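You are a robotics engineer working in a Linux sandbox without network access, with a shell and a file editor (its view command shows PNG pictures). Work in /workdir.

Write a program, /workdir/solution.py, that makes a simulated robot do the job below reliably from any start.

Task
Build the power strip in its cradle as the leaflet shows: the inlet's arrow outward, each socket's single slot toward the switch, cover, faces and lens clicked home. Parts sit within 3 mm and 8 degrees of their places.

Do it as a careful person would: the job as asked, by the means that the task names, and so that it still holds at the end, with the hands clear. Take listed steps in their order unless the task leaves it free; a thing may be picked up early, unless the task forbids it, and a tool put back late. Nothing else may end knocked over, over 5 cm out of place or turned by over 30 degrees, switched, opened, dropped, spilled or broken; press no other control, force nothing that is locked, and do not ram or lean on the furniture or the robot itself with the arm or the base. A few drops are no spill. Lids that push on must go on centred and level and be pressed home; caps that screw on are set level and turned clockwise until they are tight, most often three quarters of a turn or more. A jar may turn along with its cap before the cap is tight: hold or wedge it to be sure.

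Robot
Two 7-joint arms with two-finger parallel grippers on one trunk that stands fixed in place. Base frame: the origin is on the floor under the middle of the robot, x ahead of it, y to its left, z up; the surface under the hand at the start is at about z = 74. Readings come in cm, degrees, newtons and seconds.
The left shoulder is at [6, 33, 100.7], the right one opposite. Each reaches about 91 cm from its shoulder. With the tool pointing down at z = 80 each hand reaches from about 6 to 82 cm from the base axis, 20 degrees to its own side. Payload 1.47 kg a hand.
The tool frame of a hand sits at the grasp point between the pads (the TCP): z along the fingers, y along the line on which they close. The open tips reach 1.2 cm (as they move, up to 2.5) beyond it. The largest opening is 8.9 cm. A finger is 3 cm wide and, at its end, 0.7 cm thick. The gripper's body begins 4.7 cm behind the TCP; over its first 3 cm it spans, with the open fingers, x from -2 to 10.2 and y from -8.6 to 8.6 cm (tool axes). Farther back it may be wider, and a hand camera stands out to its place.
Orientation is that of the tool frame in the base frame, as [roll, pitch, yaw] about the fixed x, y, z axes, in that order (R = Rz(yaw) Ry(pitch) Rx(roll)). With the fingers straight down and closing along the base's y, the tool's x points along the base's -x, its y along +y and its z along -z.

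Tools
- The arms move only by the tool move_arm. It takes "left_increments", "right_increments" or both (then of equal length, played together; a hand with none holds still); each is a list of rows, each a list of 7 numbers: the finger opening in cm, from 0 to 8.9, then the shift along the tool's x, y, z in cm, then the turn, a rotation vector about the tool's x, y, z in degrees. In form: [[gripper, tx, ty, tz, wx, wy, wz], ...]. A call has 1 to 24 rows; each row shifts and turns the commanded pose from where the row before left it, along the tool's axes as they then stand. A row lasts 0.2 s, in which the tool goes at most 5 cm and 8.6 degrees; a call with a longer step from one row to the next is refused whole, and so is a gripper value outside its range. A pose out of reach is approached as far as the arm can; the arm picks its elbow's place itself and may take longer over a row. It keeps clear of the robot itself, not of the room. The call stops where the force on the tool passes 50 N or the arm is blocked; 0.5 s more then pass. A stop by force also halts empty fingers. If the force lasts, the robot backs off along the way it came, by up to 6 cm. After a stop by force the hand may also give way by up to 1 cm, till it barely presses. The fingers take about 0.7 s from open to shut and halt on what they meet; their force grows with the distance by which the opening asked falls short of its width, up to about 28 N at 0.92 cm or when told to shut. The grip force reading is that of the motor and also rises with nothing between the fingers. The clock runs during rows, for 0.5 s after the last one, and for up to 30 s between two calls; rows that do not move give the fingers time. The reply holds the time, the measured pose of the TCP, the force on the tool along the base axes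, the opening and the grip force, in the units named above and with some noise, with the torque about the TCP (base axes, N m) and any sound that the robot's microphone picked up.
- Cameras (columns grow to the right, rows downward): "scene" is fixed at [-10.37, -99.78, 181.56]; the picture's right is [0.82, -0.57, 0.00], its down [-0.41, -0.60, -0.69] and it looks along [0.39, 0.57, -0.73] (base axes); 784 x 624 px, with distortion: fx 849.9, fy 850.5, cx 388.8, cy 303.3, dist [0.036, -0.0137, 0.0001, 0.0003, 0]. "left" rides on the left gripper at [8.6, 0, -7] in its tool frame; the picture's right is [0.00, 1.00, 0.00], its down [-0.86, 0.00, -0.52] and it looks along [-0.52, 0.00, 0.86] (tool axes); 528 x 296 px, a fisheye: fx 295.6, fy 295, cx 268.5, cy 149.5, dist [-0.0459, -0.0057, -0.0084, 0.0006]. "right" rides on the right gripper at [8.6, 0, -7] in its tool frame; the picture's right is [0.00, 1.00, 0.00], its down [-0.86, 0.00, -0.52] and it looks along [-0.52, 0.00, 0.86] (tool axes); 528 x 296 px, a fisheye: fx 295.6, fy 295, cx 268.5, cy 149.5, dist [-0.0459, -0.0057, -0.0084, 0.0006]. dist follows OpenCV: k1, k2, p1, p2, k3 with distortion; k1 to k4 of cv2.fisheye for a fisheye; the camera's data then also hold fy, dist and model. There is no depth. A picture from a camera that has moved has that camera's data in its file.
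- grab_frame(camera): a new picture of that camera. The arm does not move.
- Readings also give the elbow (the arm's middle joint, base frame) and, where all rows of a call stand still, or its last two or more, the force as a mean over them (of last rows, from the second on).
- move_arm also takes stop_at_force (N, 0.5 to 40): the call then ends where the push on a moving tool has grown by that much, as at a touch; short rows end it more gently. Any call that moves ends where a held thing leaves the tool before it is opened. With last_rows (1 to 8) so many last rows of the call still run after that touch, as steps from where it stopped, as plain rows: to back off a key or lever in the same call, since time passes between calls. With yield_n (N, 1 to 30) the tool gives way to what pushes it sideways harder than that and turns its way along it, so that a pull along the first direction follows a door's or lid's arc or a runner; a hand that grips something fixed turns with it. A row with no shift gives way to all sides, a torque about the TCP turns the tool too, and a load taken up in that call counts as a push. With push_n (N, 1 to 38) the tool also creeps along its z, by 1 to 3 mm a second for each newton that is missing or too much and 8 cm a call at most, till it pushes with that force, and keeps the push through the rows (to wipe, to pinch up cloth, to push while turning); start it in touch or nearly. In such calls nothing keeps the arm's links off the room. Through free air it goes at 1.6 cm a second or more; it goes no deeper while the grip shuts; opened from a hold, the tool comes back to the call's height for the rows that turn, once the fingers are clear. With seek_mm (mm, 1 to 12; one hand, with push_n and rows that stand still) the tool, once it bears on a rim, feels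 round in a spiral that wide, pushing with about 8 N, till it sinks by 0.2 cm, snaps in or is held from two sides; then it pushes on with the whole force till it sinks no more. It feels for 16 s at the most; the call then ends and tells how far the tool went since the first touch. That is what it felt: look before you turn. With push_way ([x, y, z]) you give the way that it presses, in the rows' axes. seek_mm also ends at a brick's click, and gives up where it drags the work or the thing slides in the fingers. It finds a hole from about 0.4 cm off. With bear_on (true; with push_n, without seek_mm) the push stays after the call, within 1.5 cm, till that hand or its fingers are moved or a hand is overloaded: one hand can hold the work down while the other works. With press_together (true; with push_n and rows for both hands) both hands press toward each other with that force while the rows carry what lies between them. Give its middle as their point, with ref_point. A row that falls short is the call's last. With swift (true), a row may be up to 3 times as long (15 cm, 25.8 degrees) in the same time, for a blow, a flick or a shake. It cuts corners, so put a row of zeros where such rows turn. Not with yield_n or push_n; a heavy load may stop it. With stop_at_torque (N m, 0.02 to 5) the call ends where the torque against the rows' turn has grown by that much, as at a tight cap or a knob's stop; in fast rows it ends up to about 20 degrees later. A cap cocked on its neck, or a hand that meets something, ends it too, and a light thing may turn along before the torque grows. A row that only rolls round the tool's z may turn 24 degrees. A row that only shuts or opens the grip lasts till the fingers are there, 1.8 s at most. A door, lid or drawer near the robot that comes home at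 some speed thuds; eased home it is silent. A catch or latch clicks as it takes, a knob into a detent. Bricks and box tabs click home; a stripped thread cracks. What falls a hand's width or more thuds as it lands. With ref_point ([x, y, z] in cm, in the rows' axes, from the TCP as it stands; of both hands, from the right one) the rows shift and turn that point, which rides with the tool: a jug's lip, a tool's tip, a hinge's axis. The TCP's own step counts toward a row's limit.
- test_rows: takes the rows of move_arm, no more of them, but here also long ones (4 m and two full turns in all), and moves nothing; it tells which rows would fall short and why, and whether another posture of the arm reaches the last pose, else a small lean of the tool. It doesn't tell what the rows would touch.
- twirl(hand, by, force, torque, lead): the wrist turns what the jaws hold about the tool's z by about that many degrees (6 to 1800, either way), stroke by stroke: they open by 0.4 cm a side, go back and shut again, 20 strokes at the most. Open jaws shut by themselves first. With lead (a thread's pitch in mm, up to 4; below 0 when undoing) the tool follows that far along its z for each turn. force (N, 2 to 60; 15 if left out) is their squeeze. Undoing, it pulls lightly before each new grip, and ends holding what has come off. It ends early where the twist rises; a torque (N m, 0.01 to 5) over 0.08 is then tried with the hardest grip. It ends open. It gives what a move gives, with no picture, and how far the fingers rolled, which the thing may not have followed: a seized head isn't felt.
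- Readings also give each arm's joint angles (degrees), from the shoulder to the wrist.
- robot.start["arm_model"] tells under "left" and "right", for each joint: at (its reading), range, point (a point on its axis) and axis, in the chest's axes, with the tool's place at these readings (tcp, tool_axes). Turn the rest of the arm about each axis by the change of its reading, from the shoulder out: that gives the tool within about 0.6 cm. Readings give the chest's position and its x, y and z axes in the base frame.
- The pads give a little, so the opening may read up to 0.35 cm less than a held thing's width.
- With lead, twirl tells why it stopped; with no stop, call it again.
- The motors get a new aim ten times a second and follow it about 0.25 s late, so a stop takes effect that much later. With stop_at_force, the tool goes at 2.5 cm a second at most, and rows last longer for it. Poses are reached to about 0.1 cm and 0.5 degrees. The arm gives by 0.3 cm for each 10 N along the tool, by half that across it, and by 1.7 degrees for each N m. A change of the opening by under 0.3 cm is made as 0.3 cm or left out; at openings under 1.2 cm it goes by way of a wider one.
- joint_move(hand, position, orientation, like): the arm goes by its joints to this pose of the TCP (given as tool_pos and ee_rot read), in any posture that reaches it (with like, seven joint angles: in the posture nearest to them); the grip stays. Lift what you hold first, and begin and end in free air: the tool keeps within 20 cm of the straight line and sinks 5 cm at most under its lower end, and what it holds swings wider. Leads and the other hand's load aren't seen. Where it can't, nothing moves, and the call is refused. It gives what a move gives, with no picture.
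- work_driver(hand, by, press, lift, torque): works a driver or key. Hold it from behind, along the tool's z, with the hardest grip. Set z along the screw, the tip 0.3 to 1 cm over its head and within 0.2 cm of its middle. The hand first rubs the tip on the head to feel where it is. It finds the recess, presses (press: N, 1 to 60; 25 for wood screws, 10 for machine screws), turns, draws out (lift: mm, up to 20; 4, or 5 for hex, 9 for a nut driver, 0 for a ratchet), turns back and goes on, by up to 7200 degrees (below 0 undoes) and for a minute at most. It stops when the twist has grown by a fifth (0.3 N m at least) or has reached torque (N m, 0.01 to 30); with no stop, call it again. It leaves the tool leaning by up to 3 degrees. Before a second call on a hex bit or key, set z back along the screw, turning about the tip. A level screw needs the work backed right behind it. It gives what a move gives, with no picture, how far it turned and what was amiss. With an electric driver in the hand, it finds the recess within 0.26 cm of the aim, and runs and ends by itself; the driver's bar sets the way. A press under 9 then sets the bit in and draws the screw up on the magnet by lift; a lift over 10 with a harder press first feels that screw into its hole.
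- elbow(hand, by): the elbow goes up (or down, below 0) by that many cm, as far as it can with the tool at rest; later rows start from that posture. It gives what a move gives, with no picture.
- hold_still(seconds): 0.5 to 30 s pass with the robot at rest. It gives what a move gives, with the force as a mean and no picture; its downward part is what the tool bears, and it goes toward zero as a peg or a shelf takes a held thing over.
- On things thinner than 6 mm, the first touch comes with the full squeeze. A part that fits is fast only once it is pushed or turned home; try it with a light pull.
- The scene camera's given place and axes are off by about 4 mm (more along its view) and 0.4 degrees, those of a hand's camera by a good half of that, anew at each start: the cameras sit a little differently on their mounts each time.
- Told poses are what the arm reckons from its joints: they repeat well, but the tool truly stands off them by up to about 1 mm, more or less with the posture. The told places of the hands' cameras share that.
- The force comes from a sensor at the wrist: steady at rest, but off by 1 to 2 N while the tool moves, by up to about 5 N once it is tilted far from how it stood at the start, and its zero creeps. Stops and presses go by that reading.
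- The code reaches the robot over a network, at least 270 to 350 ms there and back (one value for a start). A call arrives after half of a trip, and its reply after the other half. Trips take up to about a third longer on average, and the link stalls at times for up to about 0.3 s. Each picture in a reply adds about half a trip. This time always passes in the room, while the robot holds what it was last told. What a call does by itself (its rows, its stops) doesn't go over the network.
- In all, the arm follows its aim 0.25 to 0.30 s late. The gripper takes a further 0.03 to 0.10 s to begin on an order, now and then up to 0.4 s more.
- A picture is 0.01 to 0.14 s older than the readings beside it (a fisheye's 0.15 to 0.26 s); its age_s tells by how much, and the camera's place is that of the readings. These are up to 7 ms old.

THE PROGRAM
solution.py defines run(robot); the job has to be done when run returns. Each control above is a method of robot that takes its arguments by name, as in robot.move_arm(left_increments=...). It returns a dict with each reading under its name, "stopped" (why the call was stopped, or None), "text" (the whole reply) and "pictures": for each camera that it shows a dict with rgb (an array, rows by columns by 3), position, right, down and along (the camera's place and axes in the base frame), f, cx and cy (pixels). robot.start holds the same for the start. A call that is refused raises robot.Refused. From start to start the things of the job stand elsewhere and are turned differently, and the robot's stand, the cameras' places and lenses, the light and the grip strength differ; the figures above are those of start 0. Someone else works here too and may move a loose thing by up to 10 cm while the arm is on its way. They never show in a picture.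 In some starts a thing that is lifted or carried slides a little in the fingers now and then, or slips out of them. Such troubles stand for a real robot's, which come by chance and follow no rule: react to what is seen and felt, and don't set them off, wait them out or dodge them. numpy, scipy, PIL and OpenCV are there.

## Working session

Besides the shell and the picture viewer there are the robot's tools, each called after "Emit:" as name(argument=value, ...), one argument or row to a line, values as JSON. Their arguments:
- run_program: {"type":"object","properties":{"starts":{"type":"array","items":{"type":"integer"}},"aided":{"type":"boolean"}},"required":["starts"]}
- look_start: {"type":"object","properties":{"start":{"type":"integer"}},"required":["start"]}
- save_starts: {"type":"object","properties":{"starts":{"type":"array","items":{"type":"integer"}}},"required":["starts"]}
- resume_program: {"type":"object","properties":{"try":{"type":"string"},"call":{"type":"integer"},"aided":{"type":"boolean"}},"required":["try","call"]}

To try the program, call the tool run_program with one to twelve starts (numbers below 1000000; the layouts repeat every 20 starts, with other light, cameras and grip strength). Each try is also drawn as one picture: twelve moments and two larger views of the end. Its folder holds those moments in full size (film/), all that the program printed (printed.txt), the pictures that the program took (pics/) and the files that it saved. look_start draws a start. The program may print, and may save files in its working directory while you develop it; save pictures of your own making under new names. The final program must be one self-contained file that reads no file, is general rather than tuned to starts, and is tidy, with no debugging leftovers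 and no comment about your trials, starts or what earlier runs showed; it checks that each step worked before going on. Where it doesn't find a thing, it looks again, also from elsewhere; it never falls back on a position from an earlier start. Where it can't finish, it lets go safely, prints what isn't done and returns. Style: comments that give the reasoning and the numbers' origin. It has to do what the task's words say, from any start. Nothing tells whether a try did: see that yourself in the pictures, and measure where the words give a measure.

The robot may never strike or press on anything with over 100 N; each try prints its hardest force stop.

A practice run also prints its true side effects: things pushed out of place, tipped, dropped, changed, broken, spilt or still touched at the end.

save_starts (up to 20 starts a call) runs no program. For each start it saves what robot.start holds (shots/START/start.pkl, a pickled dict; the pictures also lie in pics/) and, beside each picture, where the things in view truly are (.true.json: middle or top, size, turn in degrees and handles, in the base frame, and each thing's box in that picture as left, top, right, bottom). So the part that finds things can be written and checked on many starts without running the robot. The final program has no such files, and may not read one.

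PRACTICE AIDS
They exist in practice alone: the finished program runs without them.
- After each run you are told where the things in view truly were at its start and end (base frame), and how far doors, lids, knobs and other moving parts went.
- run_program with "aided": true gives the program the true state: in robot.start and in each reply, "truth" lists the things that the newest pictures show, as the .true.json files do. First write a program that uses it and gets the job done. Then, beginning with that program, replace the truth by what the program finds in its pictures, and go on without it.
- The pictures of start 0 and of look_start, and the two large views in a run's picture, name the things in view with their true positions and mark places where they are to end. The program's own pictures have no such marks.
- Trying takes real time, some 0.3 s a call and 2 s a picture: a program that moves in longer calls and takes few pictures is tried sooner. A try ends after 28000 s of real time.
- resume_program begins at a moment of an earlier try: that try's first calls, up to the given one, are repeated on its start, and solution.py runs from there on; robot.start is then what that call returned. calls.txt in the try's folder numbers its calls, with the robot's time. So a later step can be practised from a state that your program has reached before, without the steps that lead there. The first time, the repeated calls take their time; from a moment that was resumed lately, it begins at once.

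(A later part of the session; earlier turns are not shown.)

```bash
cd /workdir && cat src/h_plan.py src/d_find.py | head -c 29500
```

```text
# --------------------------------------------------------------------------------------------------
# Choosing a hand and a grasp
# --------------------------------------------------------------------------------------------------

# A way to end a move: with this grasp (the tool's pose in the part's frame) the part can be brought to goal.
Ending = collections.namedtuple("Ending", "cost arm grasp width goal action")
Plan = collections.namedtuple("Plan", Ending._fields + ("thing", "opening"))
RELEASE = 0.7  # how much the fingers open to let go
STEEP = 63.0  # the most that the hand can lean with its tips on the table and its body clear of it
MIDDLE = np.array([45.0, 0.0])  # between the shoulders, where both hands reach well


def grasp_pose(kind, grip, flip, lean):
    """The tool's pose in the part's frame, with the part in the middle of the piece of pad that reaches it."""
    angle, width, height, along = grip
    side, tilt = (1 if lean >= 0 else -1), np.radians(max(abs(lean), 0.01))
    half = min(kind.shape.high[2] - height, 2.5) / 2
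    middle = (min(half / np.tan(tilt), 3 / np.cos(tilt) - half * np.tan(tilt)) - half * np.tan(tilt)) / 2
    return (shift(along) @ turn(z=angle + flip) @ shift(side * middle, 0, height) @ turn(y=180 + lean)
            @ shift(1.5 * side, 0, -tip_reach(width)))


def lowest(shape, pose):
    return apply(pose, np.vstack(shape.solids))[:, 2].min()


class Planner(Hands):
    def __init__(self, robot):
        super().__init__(robot)
        self.tried = []  # the plans begun in the present step

    def shunned(self, alike):
        """The cost of trying yet again what has been tried twice."""
        return 2.0 * max(0, sum(map(alike, self.tried)) - 1)

    def shunned_grasp(self, arm, grasp):
        return self.shunned(lambda old: old.arm is arm and np.allclose(old.grasp, grasp))

    def hand_room(self, arm, T, opening, thing=None):
        """The room round the hand at T and on its way down to there; below zero if it cannot be there."""
        if not (arm.kinematics.reaches(T) and arm.kinematics.reaches(shift(z=CLEAR) @ T)):
            return -1.0
        return self.bench.room(hand_shape(round(opening, 1)), T, [thing])

    def free_spots(self, near, kind):
        """Places on bare table, 4 cm apart, the nearest first."""
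        spots = Bench.SPOTS[::8, ::8][self.bench.spaces()[::8, ::8] > 3.5 + kind.long]
        return np.insert(spots[np.argsort(norm(spots - near[:2], axis=1))], 2, self.bench.level, axis=1)

    def insertions(self, kind, target):
        """The endings that put the part in its place."""
        found, leans = [], (0, 8, -8, 16, -16)
        for lean, arm, (n, grip), flip in itertools.product(leans, self.arms, enumerate(kind.grips), (0, 180)):
            grasp = grasp_pose(kind, grip, flip, lean)
            goals = [target @ turn(z=360 * i / kind.turns) for i in range(kind.turns)]
            goals = [g for g in goals if self.hand_room(arm, g @ grasp, grip[1] + RELEASE) > 0.03]
            if goals:
                # The more the camera faces away from the shoulder, the freer the wrist.
                goal = max(goals, key=lambda g: abs(wrap(heading(g @ grasp) - arm.kinematics.azimuth(g))))
                cost = 0.2 * abs(lean) + 0.3 * n * (kind is not LENS) + 0.5 * (arm is not self.working)
                found.append(Ending(cost + self.shunned_grasp(arm, grasp), arm, grasp, grip[1], goal, "insert"))
        return found

    def tippings(self, kind):
        """The endings that turn a toppled part by a quarter toward its feet.

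        It is taken with the hand leaning back, and set down with the hand leaning steeply forward. The
        pad's lower corner is put 0.25 cm short of the side that comes down, so that it stays off the
        table. A pad leaning back far would miss a small part, which therefore falls the last 14 degrees.
        """
        found = []
        for arm, (angle, width, height, _) in itertools.product(self.arms, kind.grips):
            length = kind.size[angle // 90 % 2]
            lean = -25 if length > 2.5 else -13
            corner = shift(length / 2 - 0.25, 0, min(height, 0.4) + 3 * np.sin(np.radians(-lean)))
            grasp = turn(z=angle) @ corner @ turn(y=180 + lean) @ shift(1.5, 0, -tip_reach(width))
            for spot, around in itertools.product(self.free_spots(MIDDLE, kind)[:80], (90, 270, 120, 240)):
                goal = tool_pose((0, 0, 0), arm.kinematics.azimuth(shift(*spot)) + around, STEEP) @ inv(grasp)
                goal = shift(*spot - (*apply(goal, kind.middle)[:2], lowest(kind.shape, goal))) @ goal
                if self.hand_room(arm, goal @ grasp, width + RELEASE) > 1.0 and self.bench.clear_for(kind, goal):
                    found.append(Ending(0.0, arm, grasp, width, goal, "tip"))
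                    break
        return found

    def taker(self, giver, rail, insertions):
        """How the other hand can take the rail out of the giver's fingers to its place, or None."""
        for ending in sorted(insertions, key=lambda e: e.cost):
            for pose in (rail, rail @ turn(z=180)):
                T = pose @ ending.grasp
                if (ending.arm is not giver.arm and self.hand_room(ending.arm, T, 2.2) > 1.0
                        and gap(hand_shape(2.2), T, hand_shape(giver.width), giver.goal @ giver.grasp) > 1.0):
                    return Plan(*ending, Thing(RAIL, pose), 2.2)
        return None

    def handovers(self, kind, insertions):
        """The endings for a rail that lies flat: no hand can both get it off the table and stand it up.

        One hand takes it near an end and rolls over till it is on edge, with the wrist out to its own
        side, high enough for the hand's 8.6 cm of half width to clear the strip.
        """
        found = []
        for arm in self.arms:
            grasp = grasp_pose(kind, (0, kind.size[1], 0.1, 7.5 * arm.side), 90 + 90 * arm.side, 0)
            for spot in self.free_spots(MIDDLE, kind)[:40]:
                level = tool_pose(spot + (7.5, 0, 16), 180)
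                rolled = [level @ turn(x=-arm.side * a) for a in (0, 40, 80, 90)]
                ending = Ending(0.0, arm, grasp, kind.size[1], rolled[-1] @ inv(grasp), "hand over")
                if (all(self.hand_room(arm, T, OPEN) > 1.5 for T in rolled[:-1])
                        and self.taker(ending, ending.goal @ kind.lie, insertions)):
                    found.append(ending)
                    break
        return found

    def pick_plan(self, thing, ending):
        """The ending with the way to take the thing up for it, or None."""
        for spare, cost in ((1.8, 0.0), (0.9, 1.0)):
            opening = ending.width + spare
            room = self.hand_room(ending.arm, thing.pose @ ending.grasp, opening, thing)
            if room > 0.1 and thing.kind.stray:  # as the fingers shut they reach deeper, and must catch nothing else
                room = min(room, self.hand_room(ending.arm, thing.pose @ ending.grasp, ending.width, thing))
            if room > 0.1:
                return Plan(ending.cost + cost + 4 * max(0.0, 0.6 - room), *ending[1:], thing, opening)
        return None

    def direct_plan(self, thing, endings, limit=np.inf):
        """The cheapest way to carry the thing straight to one of the endings, or None."""
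        best = None
        for ending in sorted(endings, key=lambda e: e.cost):
            plan = ending.cost < limit and self.pick_plan(thing, ending)
            if plan and plan.cost < limit:
                best, limit = plan, plan.cost
        return best

    def any_picks(self, thing):
        """The six easiest ways to take the thing up at all.

        In a tight place a small one may be taken askew (it then turns between the pads), by one edge of
        the pads, or by its top.
        """
        kind, picks, small = thing.kind, [], thing.kind.small
        # How far the tips go below its top, and what that costs. A stray's top may be a mere corner.
        depths = {2.0: 0, 1.3: 0.6, 0.8: 2.5, 0.5: 4} if kind.stray else {2.0: 0, 0.75: 1} if small else {2.0: 0}
        ways = [(0.1 * abs(lean) + 0.15 * abs(skew) + 2 * abs(aside) + depths[depth], lean, skew, aside, depth)
                for lean in (0, 10, -10, 20, -20, 30, -30, 40, 50) for skew in (0, 20, -20, 40, -40)[:1 + 4 * small]
                for aside in (0, 1, -1)[:1 + 2 * (small and abs(lean) < 20)] for depth in depths]
        for cost, lean, skew, aside, depth in sorted(ways):
            for arm, grip, flip in itertools.product(self.arms, kind.grips + kind.spare_grips, (0, 180)):
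                angle, width, height, along = grip
                height = min(max(0.25, kind.size[2] - depth), height if depth == 2.0 else np.inf)
                grasp = grasp_pose(kind, (angle + skew, width, height, along), flip, lean)
                grasp = shift(*apply(turn(z=angle + skew), (aside, 0, 0))) @ grasp
                width = width * np.cos(np.radians(skew)) + kind.size[angle // 90 % 2] * abs(np.sin(np.radians(skew)))
                edgewise = kind.stray and angle and np.abs(kind.lie[0, :3]).max() < 0.9  # the pads would meet edges
                total = cost + 3 * edgewise + self.shunned_grasp(arm, grasp)
                picks += filter(None, [self.pick_plan(thing, Ending(total, arm, grasp, width, None, "set down"))])
            if sum(p.cost < cost + 3.5 for p in picks) > 3:
                break
        return sorted(picks, key=lambda p: p.cost)[:6]

    def relay_plan(self, thing, endings=None):
        """A way to set the thing down on a free place (from which it can go on to the endings), or None."""
        kind, picks = thing.kind, self.any_picks(thing)
        for spot in self.free_spots(MIDDLE, kind)[:(120 if endings is None else 40) * bool(picks and endings != [])]:
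            for pick, angle in itertools.product(picks, (0, 45, -45, 90, -90, 180)):
                swept = pick.arm.kinematics.azimuth(shift(*spot)) - pick.arm.kinematics.azimuth(thing.pose)
                goal = shift(*spot) @ turn(z=heading(thing.pose) + angle + swept * kind.small)
                if (self.bench.clear_for(kind, goal, thing)
                        and self.hand_room(pick.arm, goal @ pick.grasp, pick.width + RELEASE, thing) > 0.8):
                    was, thing.pose = thing.pose, goal
                    onward = endings is None or self.direct_plan(thing, endings, min(e.cost for e in endings) + 1.3)
                    thing.pose = was
                    if onward:
                        return pick._replace(goal=goal)
        return None

    def neighbours(self, thing):
        """The loose parts that leave a finger no room beside the thing, the nearest first."""
        gaps = {t: gap(t.kind.shape, t.pose, thing.kind.shape, thing.pose) for t in self.bench.things
                if t.loose and t.kind.grips and t is not thing}
        return sorted((t for t in gaps if gaps[t] < 2.0), key=gaps.get)

    def plan(self, part, insertions):
        """The next move toward getting one part of this kind into its place. Toppled ones come first."""
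        things = self.bench.loose(part)
        kind = next((t.kind for t in things if t.kind is not part), part)
        things = [t for t in things if t.kind is kind]
        if kind.stray:
            endings = None
        elif kind is part:
            endings = insertions
        else:
            endings = self.handovers(kind, insertions) if part is RAIL else self.tippings(kind)
        direct = filter(None, (self.direct_plan(t, endings or []) for t in things))
        relays = filter(None, itertools.chain((self.relay_plan(t, endings) for t in things),
                                              (self.relay_plan(n) for t in things for n in self.neighbours(t))))
        plan = min(direct, key=lambda p: p.cost + self.shunned(lambda old: norm(old.thing.middle - p.thing.middle) < 2),
                   default=None) or next(relays, None)
        if plan is None:  # perhaps it was seen wrongly: it will be looked for anew
            self.bench.things = [t for t in self.bench.things if t not in things]
            self.last_seen[part] = things[0].middle
            raise Trouble(f"no hand can get at the {kind.name}")
        self.tried.append(plan)
        return plan


# --------------------------------------------------------------------------------------------------
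# Finding things: their coloured outlines are tried on a picture that is laid out on the table top
# --------------------------------------------------------------------------------------------------

def balanced(image):
    """Without its colour cast; the blue table top serves as the grey card."""
    blue = image[(image[..., 2] > 1.5 * image[..., 0]) & (image[..., 2] > 50)]
    return image * (np.float32([57, 92, 129]) / np.median(blue, 0)) if len(blue) > 3000 else image


def colour_classes(image):
    """One class for each pixel."""
    image = balanced(image)
    r, g, b = image.transpose(2, 0, 1)
    tests = [(b > 1.5 * r) & (b > 1.15 * g) & (b > 62), (r > 1.85 * g) & (r > 70), (g > 1.4 * r) & (g > 1.15 * b),
             (r > 1.45 * b) & (g > 1.15 * b), image.max(2) < 88]
    labels = np.select(tests, [TABLE, RED, GREEN, AMBER, DARK], LIGHT).astype(np.uint8)
    fringe = (labels == LIGHT) & grown(labels == TABLE, 2)  # a strong colour blurred into the blue looks grey
    for colour in (RED, GREEN, AMBER):
        labels[fringe & grown(labels == colour, 1)] = colour
    return labels


def grown(mask, pixels):
    size = 2 * int(round(pixels)) + 1
    return cv2.dilate(mask.astype(np.uint8), cv2.getStructuringElement(cv2.MORPH_ELLIPSE, (size, size))) > 0


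NO_EDGE = 0.2  # support under this speaks against an edge
Match = collections.namedtuple("Match", "gain share table in_view free thing")


class TopView:
    """A view's colour classes as a camera in its place would see them looking straight down.

    Columns go along the base's x, rows along its y; 0 stands for what the picture does not show.
    """
    HALF, FOCAL = 330, 220.0  # pixels; sight lines flatter than 34 degrees are left out

    def __init__(self, view, level, outline=None):
        self.view, self.level, self.eye = view, level, view.pose[:3, 3]
        self.scale = self.FOCAL / (self.eye[2] - level)  # pixels to the cm on the table
        labels = colour_classes(view.image)
        for solid in view.fingers.solids:
            corners = view.project(apply(view.tool, solid)).astype(np.int32)
            cv2.fillConvexPoly(labels, cv2.convexHull(corners), 0)
        labels[grown(labels == 0, 4)] = 0
        grid = np.dstack(np.meshgrid(*[np.arange(2 * self.HALF)] * 2))
        uv = view.project(self.on_table(grid)).astype(np.float32)
        self.labels = cv2.remap(labels, uv, None, cv2.INTER_NEAREST)
        if outline is not None:  # beyond it, the floor and the table's wooden rim have colours of the kit
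            inside = np.zeros(self.labels.shape, np.uint8)
            cv2.fillConvexPoly(inside, self.cast(np.insert(outline, 2, level, axis=1)).astype(np.int32), 1)
            self.labels[(inside == 0) & (self.labels & (LIGHT | DARK | AMBER) > 0)] = TAKEN

    def on_table(self, pixels):
        xy = (np.asarray(pixels) - self.HALF) / self.scale + self.eye[:2]
        return np.concatenate([xy, np.full_like(xy[..., :1], self.level)], -1)

    def cast(self, points):
        d = points - self.eye
        return d[..., :2] / np.maximum(-d[..., 2:], 1.0) * self.FOCAL + self.HALF

    def paint(self, thing, step=1, margin=0):
        """The thing's colours as they should show, at every step-th pixel, and where that patch begins."""
        solids = [apply(thing.pose, corners) for corners, _ in thing.kind.paint]
        shadows = [self.cast(s) for s in solids]
        low = np.floor(np.vstack(shadows).min(0)).astype(int) - margin * step
        size = ((np.vstack(shadows).max(0) - low) // step).astype(int) + margin + 2
        fine = np.zeros(3 * size[::-1], np.uint8)
        eye = apply(inv(thing.pose), self.eye)
        for n, ((corners, colour), shadow) in enumerate(zip(thing.kind.paint, shadows)):
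            behind = n > 0 and hidden(thing.kind.shape.planes[:1], eye, corners.mean(0)[None])[0]
            layer = np.zeros_like(fine)
            cv2.fillConvexPoly(layer, cv2.convexHull(((shadow - low) * 48 / step + 16).astype(np.int32)), 1, shift=4)
            fine[(layer > 0) & ((fine == 0) | (not behind))] = colour
        return fine[1::3, 1::3], low

    def covers(self, thing):
        return norm(thing.middle - self.eye) < 2.2 * (self.eye[2] - self.level) + thing.kind.length / 2

    def take(self, thing):
        """Mark the thing's pixels as accounted for."""
        if self.covers(thing):
            patch, low = self.paint(thing, margin=8)
            rows, columns = np.nonzero(grown(patch > 0, min(8, 1 + 0.25 * self.scale)))
            rows, columns = (np.clip(a, 0, 2 * self.HALF - 1) for a in (rows + low[1], columns + low[0]))
            self.labels[rows, columns] = np.where(self.labels[rows, columns] > TABLE, TAKEN, self.labels[rows, columns])

    def match(self, thing, radius=0.0, detail=6.0):
        """Slide the thing by up to radius to where its colours fit best, at about detail pixels to the cm.

        gain is the cm2 of the right colour less those of a wrong one, and share that as a part of its
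        outline. in_view is the part of it that the picture covers; table is the part of that, and free the
        part of its rim, where the table shows.
        """
        step = max(1, int(round(self.scale / detail)))
        rim = 1 + int(0.4 * self.scale / step + thing.kind.length / 25)
        patch, low = self.paint(thing, step, rim + 3)
        slack = int(np.ceil(radius * self.scale / step))
        window = np.c_[step * np.eye(2), low - slack * step], [n + 2 * slack for n in patch.shape[::-1]]
        seen = cv2.warpAffine(self.labels, *window, flags=cv2.INTER_NEAREST | cv2.WARP_INVERSE_MAP)
        known = (seen > 0) & (seen != TAKEN)

        def tally(values, mask):
            return cv2.matchTemplate(values.astype(np.float32), mask.astype(np.float32), cv2.TM_CCORR)

        # Colour that goes on past the outline counts against the thing; its marks count double.
        ring, main = grown(patch > 0, rim) & (patch == 0), thing.kind.paint[0][1]
        gain = -0.5 * tally(known & (seen != TABLE), ring)
        for colour in {colour for _, colour in thing.kind.paint}:
            weight = 1 if colour & (main | TABLE) else 2
            gain += weight * tally(known * np.where(seen & colour > 0, 1, -1), patch == colour)
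        row, column = np.unravel_index(gain.argmax(), gain.shape)
        there = seen[row:row + patch.shape[0], column:column + patch.shape[1]]
        per_cm = self.FOCAL / (self.eye[2] - thing.middle[2]) / step
        pose = shift((column - slack) / per_cm, (row - slack) / per_cm) @ thing.pose
        area = max(((patch > 0) & (there != TAKEN)).sum(), 0.5 * (patch > 0).sum(), 1)
        beyond = there[grown(patch > 0, rim + 2) & ~ring & (patch == 0)]
        body, outline = there[(patch > 0) & (patch & TABLE == 0)], (patch > 0) | ring
        return Match(gain=gain[row, column] / per_cm ** 2, share=gain[row, column] / area,
                     table=(body == TABLE).sum() / max((body > 0).sum(), 1),
                     in_view=(there[outline] > 0).sum() / max(outline.sum(), 1),
                     free=np.isin(beyond[beyond > 0], (TABLE, TAKEN)).sum() / max((beyond > 0).sum(), 1),
                     thing=Thing(thing.kind, pose, norm(thing.middle - self.eye)))

    def best_match(self, kind, pixel):
        """The best of all turns of a thing of that kind near the pixel: coarsely first, then finely."""
        spot = self.on_table(pixel)
        spot += (self.eye - spot) * kind.middle[2] / (self.eye[2] - self.level)
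        thing = Thing(kind, shift(spot[0], spot[1], self.level))
        if kind.long:  # for each round: the turns to try, the cm to slide, the pixels to the cm
            rounds = [(range(0, 180, 6), 9.0, 1.7), ((0, 180), 7.0, 4.0), (range(-4, 5, 2), 0.6, 4.0)]
        else:
            rounds = [(range(0, 180, 20), 2.5, 4.0), ((0, 180), 0.6, 4.0), (np.arange(-2, 3) * 20 / 3, 0.6, 7.0)]
        for turns, slide, detail in rounds:
            turned = [Thing(kind, thing.moved([0, 0, 0, 0, 0, a])) for a in turns]
            best = max((self.match(t, slide, detail * max(1, 3.5 / kind.length)) for t in turned), key=lambda m: m.gain)
            thing = best.thing
            if best.share < 0.2 or best.free < 0.3:
                break
        return best

    def seeds(self, kinds):
        """Places on the table where a colour is not accounted for, with the kinds that could be there."""
        found = []
        for colour in (LIGHT, DARK, AMBER, RED, GREEN):
            blobs = cv2.morphologyEx((self.labels == colour).astype(np.uint8), cv2.MORPH_OPEN, np.ones((2, 2)))
            count, number, stats, _ = cv2.connectedComponentsWithStats(blobs)
            areas = stats[:, cv2.CC_STAT_AREA] / self.scale ** 2
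            for n in np.flatnonzero(areas[1:] > 0.7) + 1:
                pixels = np.argwhere(number == n)[:, ::-1]
                fits = [k for k in kinds if k.telltale & colour and (areas[n] > 4 if k.long else areas[n] < 70)]
                for group, cell in (([k for k in fits if k.long], 14.0), ([k for k in fits if k.small], 6.0)):
                    # A large patch may be several things that touch, so it is tried piece by piece.
                    pieces = np.ceil((np.ptp(pixels, axis=0) + 1) / (cell * self.scale))
                    index = ((pixels - pixels.min(0)) * pieces // (np.ptp(pixels, axis=0) + 1)) @ (1, 100)
                    for i in np.unique(index) if group else ():
                        found.append((areas[n] + 1e4 * (cell > 9), colour, pixels[index == i], group))
        return [f[1:] for f in sorted(found, key=lambda f: -f[0])]

    def find(self, kinds):
        """The things of these kinds that lie wholly in view and are not yet accounted for."""
        things = []
        for colour, pixels, group in self.seeds(kinds):
            pixels = pixels[self.labels[pixels[:, 1], pixels[:, 0]] == colour]
            if len(pixels) < 0.7 * self.scale ** 2:
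                continue
            matches = [self.best_match(kind, pixels.mean(0)) for kind in group]
            matches = sorted((m for m in matches if min(m.share, m.free) > 0.3), key=lambda m: -m.gain)
            long = group[0].long
            for match in matches[:1 + long]:  # shell and cover have the same outline
                least = (0.6, 0.92, 0.75) if long else (0.3, 0.98, 0.55)
                if all(np.greater((match.share, match.in_view, match.free), least)):
                    thing = sharpened([match.thing], [self.view])
                    edges = edge_support(self.view, thing)
                    dbg_find(self.view, thing, match, edges)  #D
                    # The less sure the colours are, the more of the edges have to be there.
                    if len(edges) > 12 and edges.mean() > max(0.35, (1.3 if long else 1.0) - match.share):
                        things.append(thing)
                        self.take(thing)
                        break
        return things


def fit_thing(thing, view, slack=0.35, height=0.0):
    """The thing moved so that its edges lie on the picture's: its ends by about slack, and height in z."""
    yaw, tilt = np.minimum(8.0, np.degrees(1.4 * np.array([slack, height]) / thing.kind.length))
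    back = inv(view.pose)
    x, _ = fit_edges([(view, thing.kind.shape, lambda x: back @ thing.moved(x))],
                     np.maximum([slack, slack, height, tilt, tilt, yaw], 1e-4))
    fitted = Thing(thing.kind, thing.moved(x), thing.seen_from)
    # Long edges say nothing of where a thing is along them, and the marks on shell and cover repeat.
    if thing.kind in (SHELL, COVER):
        return best_slide(fitted, view, 2.1 * PITCH)
    if thing.kind.long and cross_support(view, fitted)[1] < 0.55:
        return best_slide(fitted, view, PITCH / 2)
    return fitted


def best_slide(thing, view, reach):
    """The thing slid along itself by up to reach, if the edges across it speak clearly for that."""
    pixel = norm(thing.middle - view.pose[:3, 3]) / view.data["f"]
    slid = [Thing(thing.kind, thing.pose @ shift(by), thing.seen_from) for by in np.arange(-reach, reach, pixel)]
    return max(slid + [thing], key=lambda t: cross_support(view, t)[0] + 1.5 * (t is thing))


def cross_support(view, thing):
    """For the edges across a long thing: what they speak for it in all, and their mean support."""
    index, _, uv, normal = seen_edges(view, thing.kind.shape, inv(view.pose) @ thing.pose)
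    across = np.abs(thing.kind.shape.tangents[index, 0]) < 0.5
    points = support(view, uv[across], normal[across])
    return (points - NO_EDGE).sum(), points.sum() / max(len(points), 1)


def edge_support(view, thing):
    return support(view, *seen_edges(view, thing.kind.shape, inv(view.pose) @ thing.pose)[2:])


def shows(view, thing):
    """Whether the picture has the thing's edges: a true fit scores 0.5 to 0.9, a false one under 0.3.

    A contact block is black on black within its outline, and scores less in the hand's shadow.
    """
    points = edge_support(view, thing)
    return len(points) > 12 and points.mean() > (0.28 if thing.kind.part is BLOCK else 0.38)


def shows_lengthwise(view, thing):
    """The same, and not slid along itself: from near by a rail's ends and copper bands give 5 or more."""
    return shows(view, thing) and (thing.kind is not RAIL or cross_support(view, thing)[0] > 3)


def sharpened(things, views):
    """The likeliest of the things in its likeliest turn, fitted to the first view.

    Outlines hardly tell turns and ways to lie apart, but pockets, holes, slots, bevels and the arrow do.
    Pictures from several sides are taken close by, where a true edge is plain and more is asked of it.
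    """
    tries, least = [], NO_EDGE if len(views) == 1 else 0.5
    for thing in things:
        for angle in range(0, 360 // thing.kind.turns, 180 if thing.kind.long else 90):
            first = fit_thing(Thing(thing.kind, thing.moved([0, 0, 0, 0, 0, angle]), thing.seen_from), views[0])
            fits = [first] + [fit_thing(first, view) for view in views[1:]]
            tries.append((sum((edge_support(*pair) - least).sum() for pair in zip(views, fits)), first))
    dbg_tries(tries, views)  #D
    return max(tries, key=lambda pair: pair[0])[1]


# --------------------------------------------------------------------------------------------------
# Finding a part that has fallen on other things, where it may lie at any height and tilt
# --------------------------------------------------------------------------------------------------

def colour_mask(view, part):
    """The pixels that could belong to the part, with the marks on it closed over."""
    mask = colour_classes(view.image) & (part.paint[0][1] | part.telltale) > 0
    if part is FACE:  # bluer and darker than the cover
        red, _, blue = balanced(view.image).transpose(2, 0, 1)
        mask &= (blue > 1.045 * red) & (blue < 205)
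    _, number, stats, _ = cv2.connectedComponentsWithStats((~mask).astype(np.uint8))
    mask |= stats[number, cv2.CC_STAT_AREA] < 300  # the inlet's arrow covers up to 250 pixels
    return (~grown(~grown(mask, 2), 2)).astype(np.float32)


def filling_poses(size, inside, outside, cell):
    """Unlike poses, the best first, in which a box of that size has much of one field inside it and little
    of the other just outside it. Many are drawn at random, and the best are improved by ever smaller steps.
    """
    random = np.random.default_rng(0)
    skin = random.uniform(-1, 1, (60, 3))
    skin /= np.abs(skin).max(1, keepdims=True)
    layers = ((inside, size / 4, 0.3), (inside, size / 2 - 0.2, 1.0), (outside, size / 2 + 0.3, -0.6))

    def merit(x):
        back = Rotation.from_rotvec(-x[:, 3:], degrees=True).as_matrix()
        return sum(weight * ndimage.map_coordinates(field, (x[:, None, :3] + skin * half @ back).T / cell, order=0)
                   for field, half, weight in layers).mean(0)

    core = ndimage.uniform_filter(inside, int(size.min() / cell)).ravel().clip(1e-3) ** 6
    centres = np.unravel_index(random.choice(len(core), 20000, p=core / core.sum()), inside.shape)
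    x = np.c_[np.transpose(centres) * cell, Rotation.random(20000, 0).as_rotvec(degrees=True)]
    score = merit(x)
    for keep, scatter in [(2000, 0.4)] * 5 + [(500, 0.25)] * 20 + [(200, 0.1)] * 30:
        best = np.argsort(-score)[:keep]
        x, score = x[best], score[best]
        near = x + scatter * np.repeat([1, 45], 3) * random.standard_normal(x.shape)
        better = merit(near)
        x, score = np.where((better > score)[:, None], near, x), np.maximum(better, score)
    poses = []
    for T in map(twist, x[np.argsort(-score)]):
        if all(norm((T - U)[:3, 3]) > 0.6 or np.abs(np.diag(inv(T) @ U)).min() < 0.95 for U in poses):
            poses.append(T)
    return poses


def fit_freely(thing, views, slack=0.25):
    """The thing shifted and tilted every way to lie on the edges in all the views, and what they speak for it."""
    terms = [(view, thing.kind.shape, lambda x, back=inv(view.pose): back @ thing.moved(x)) for view in views]
    fitted = Thing(thing.kind, thing.moved(fi
```

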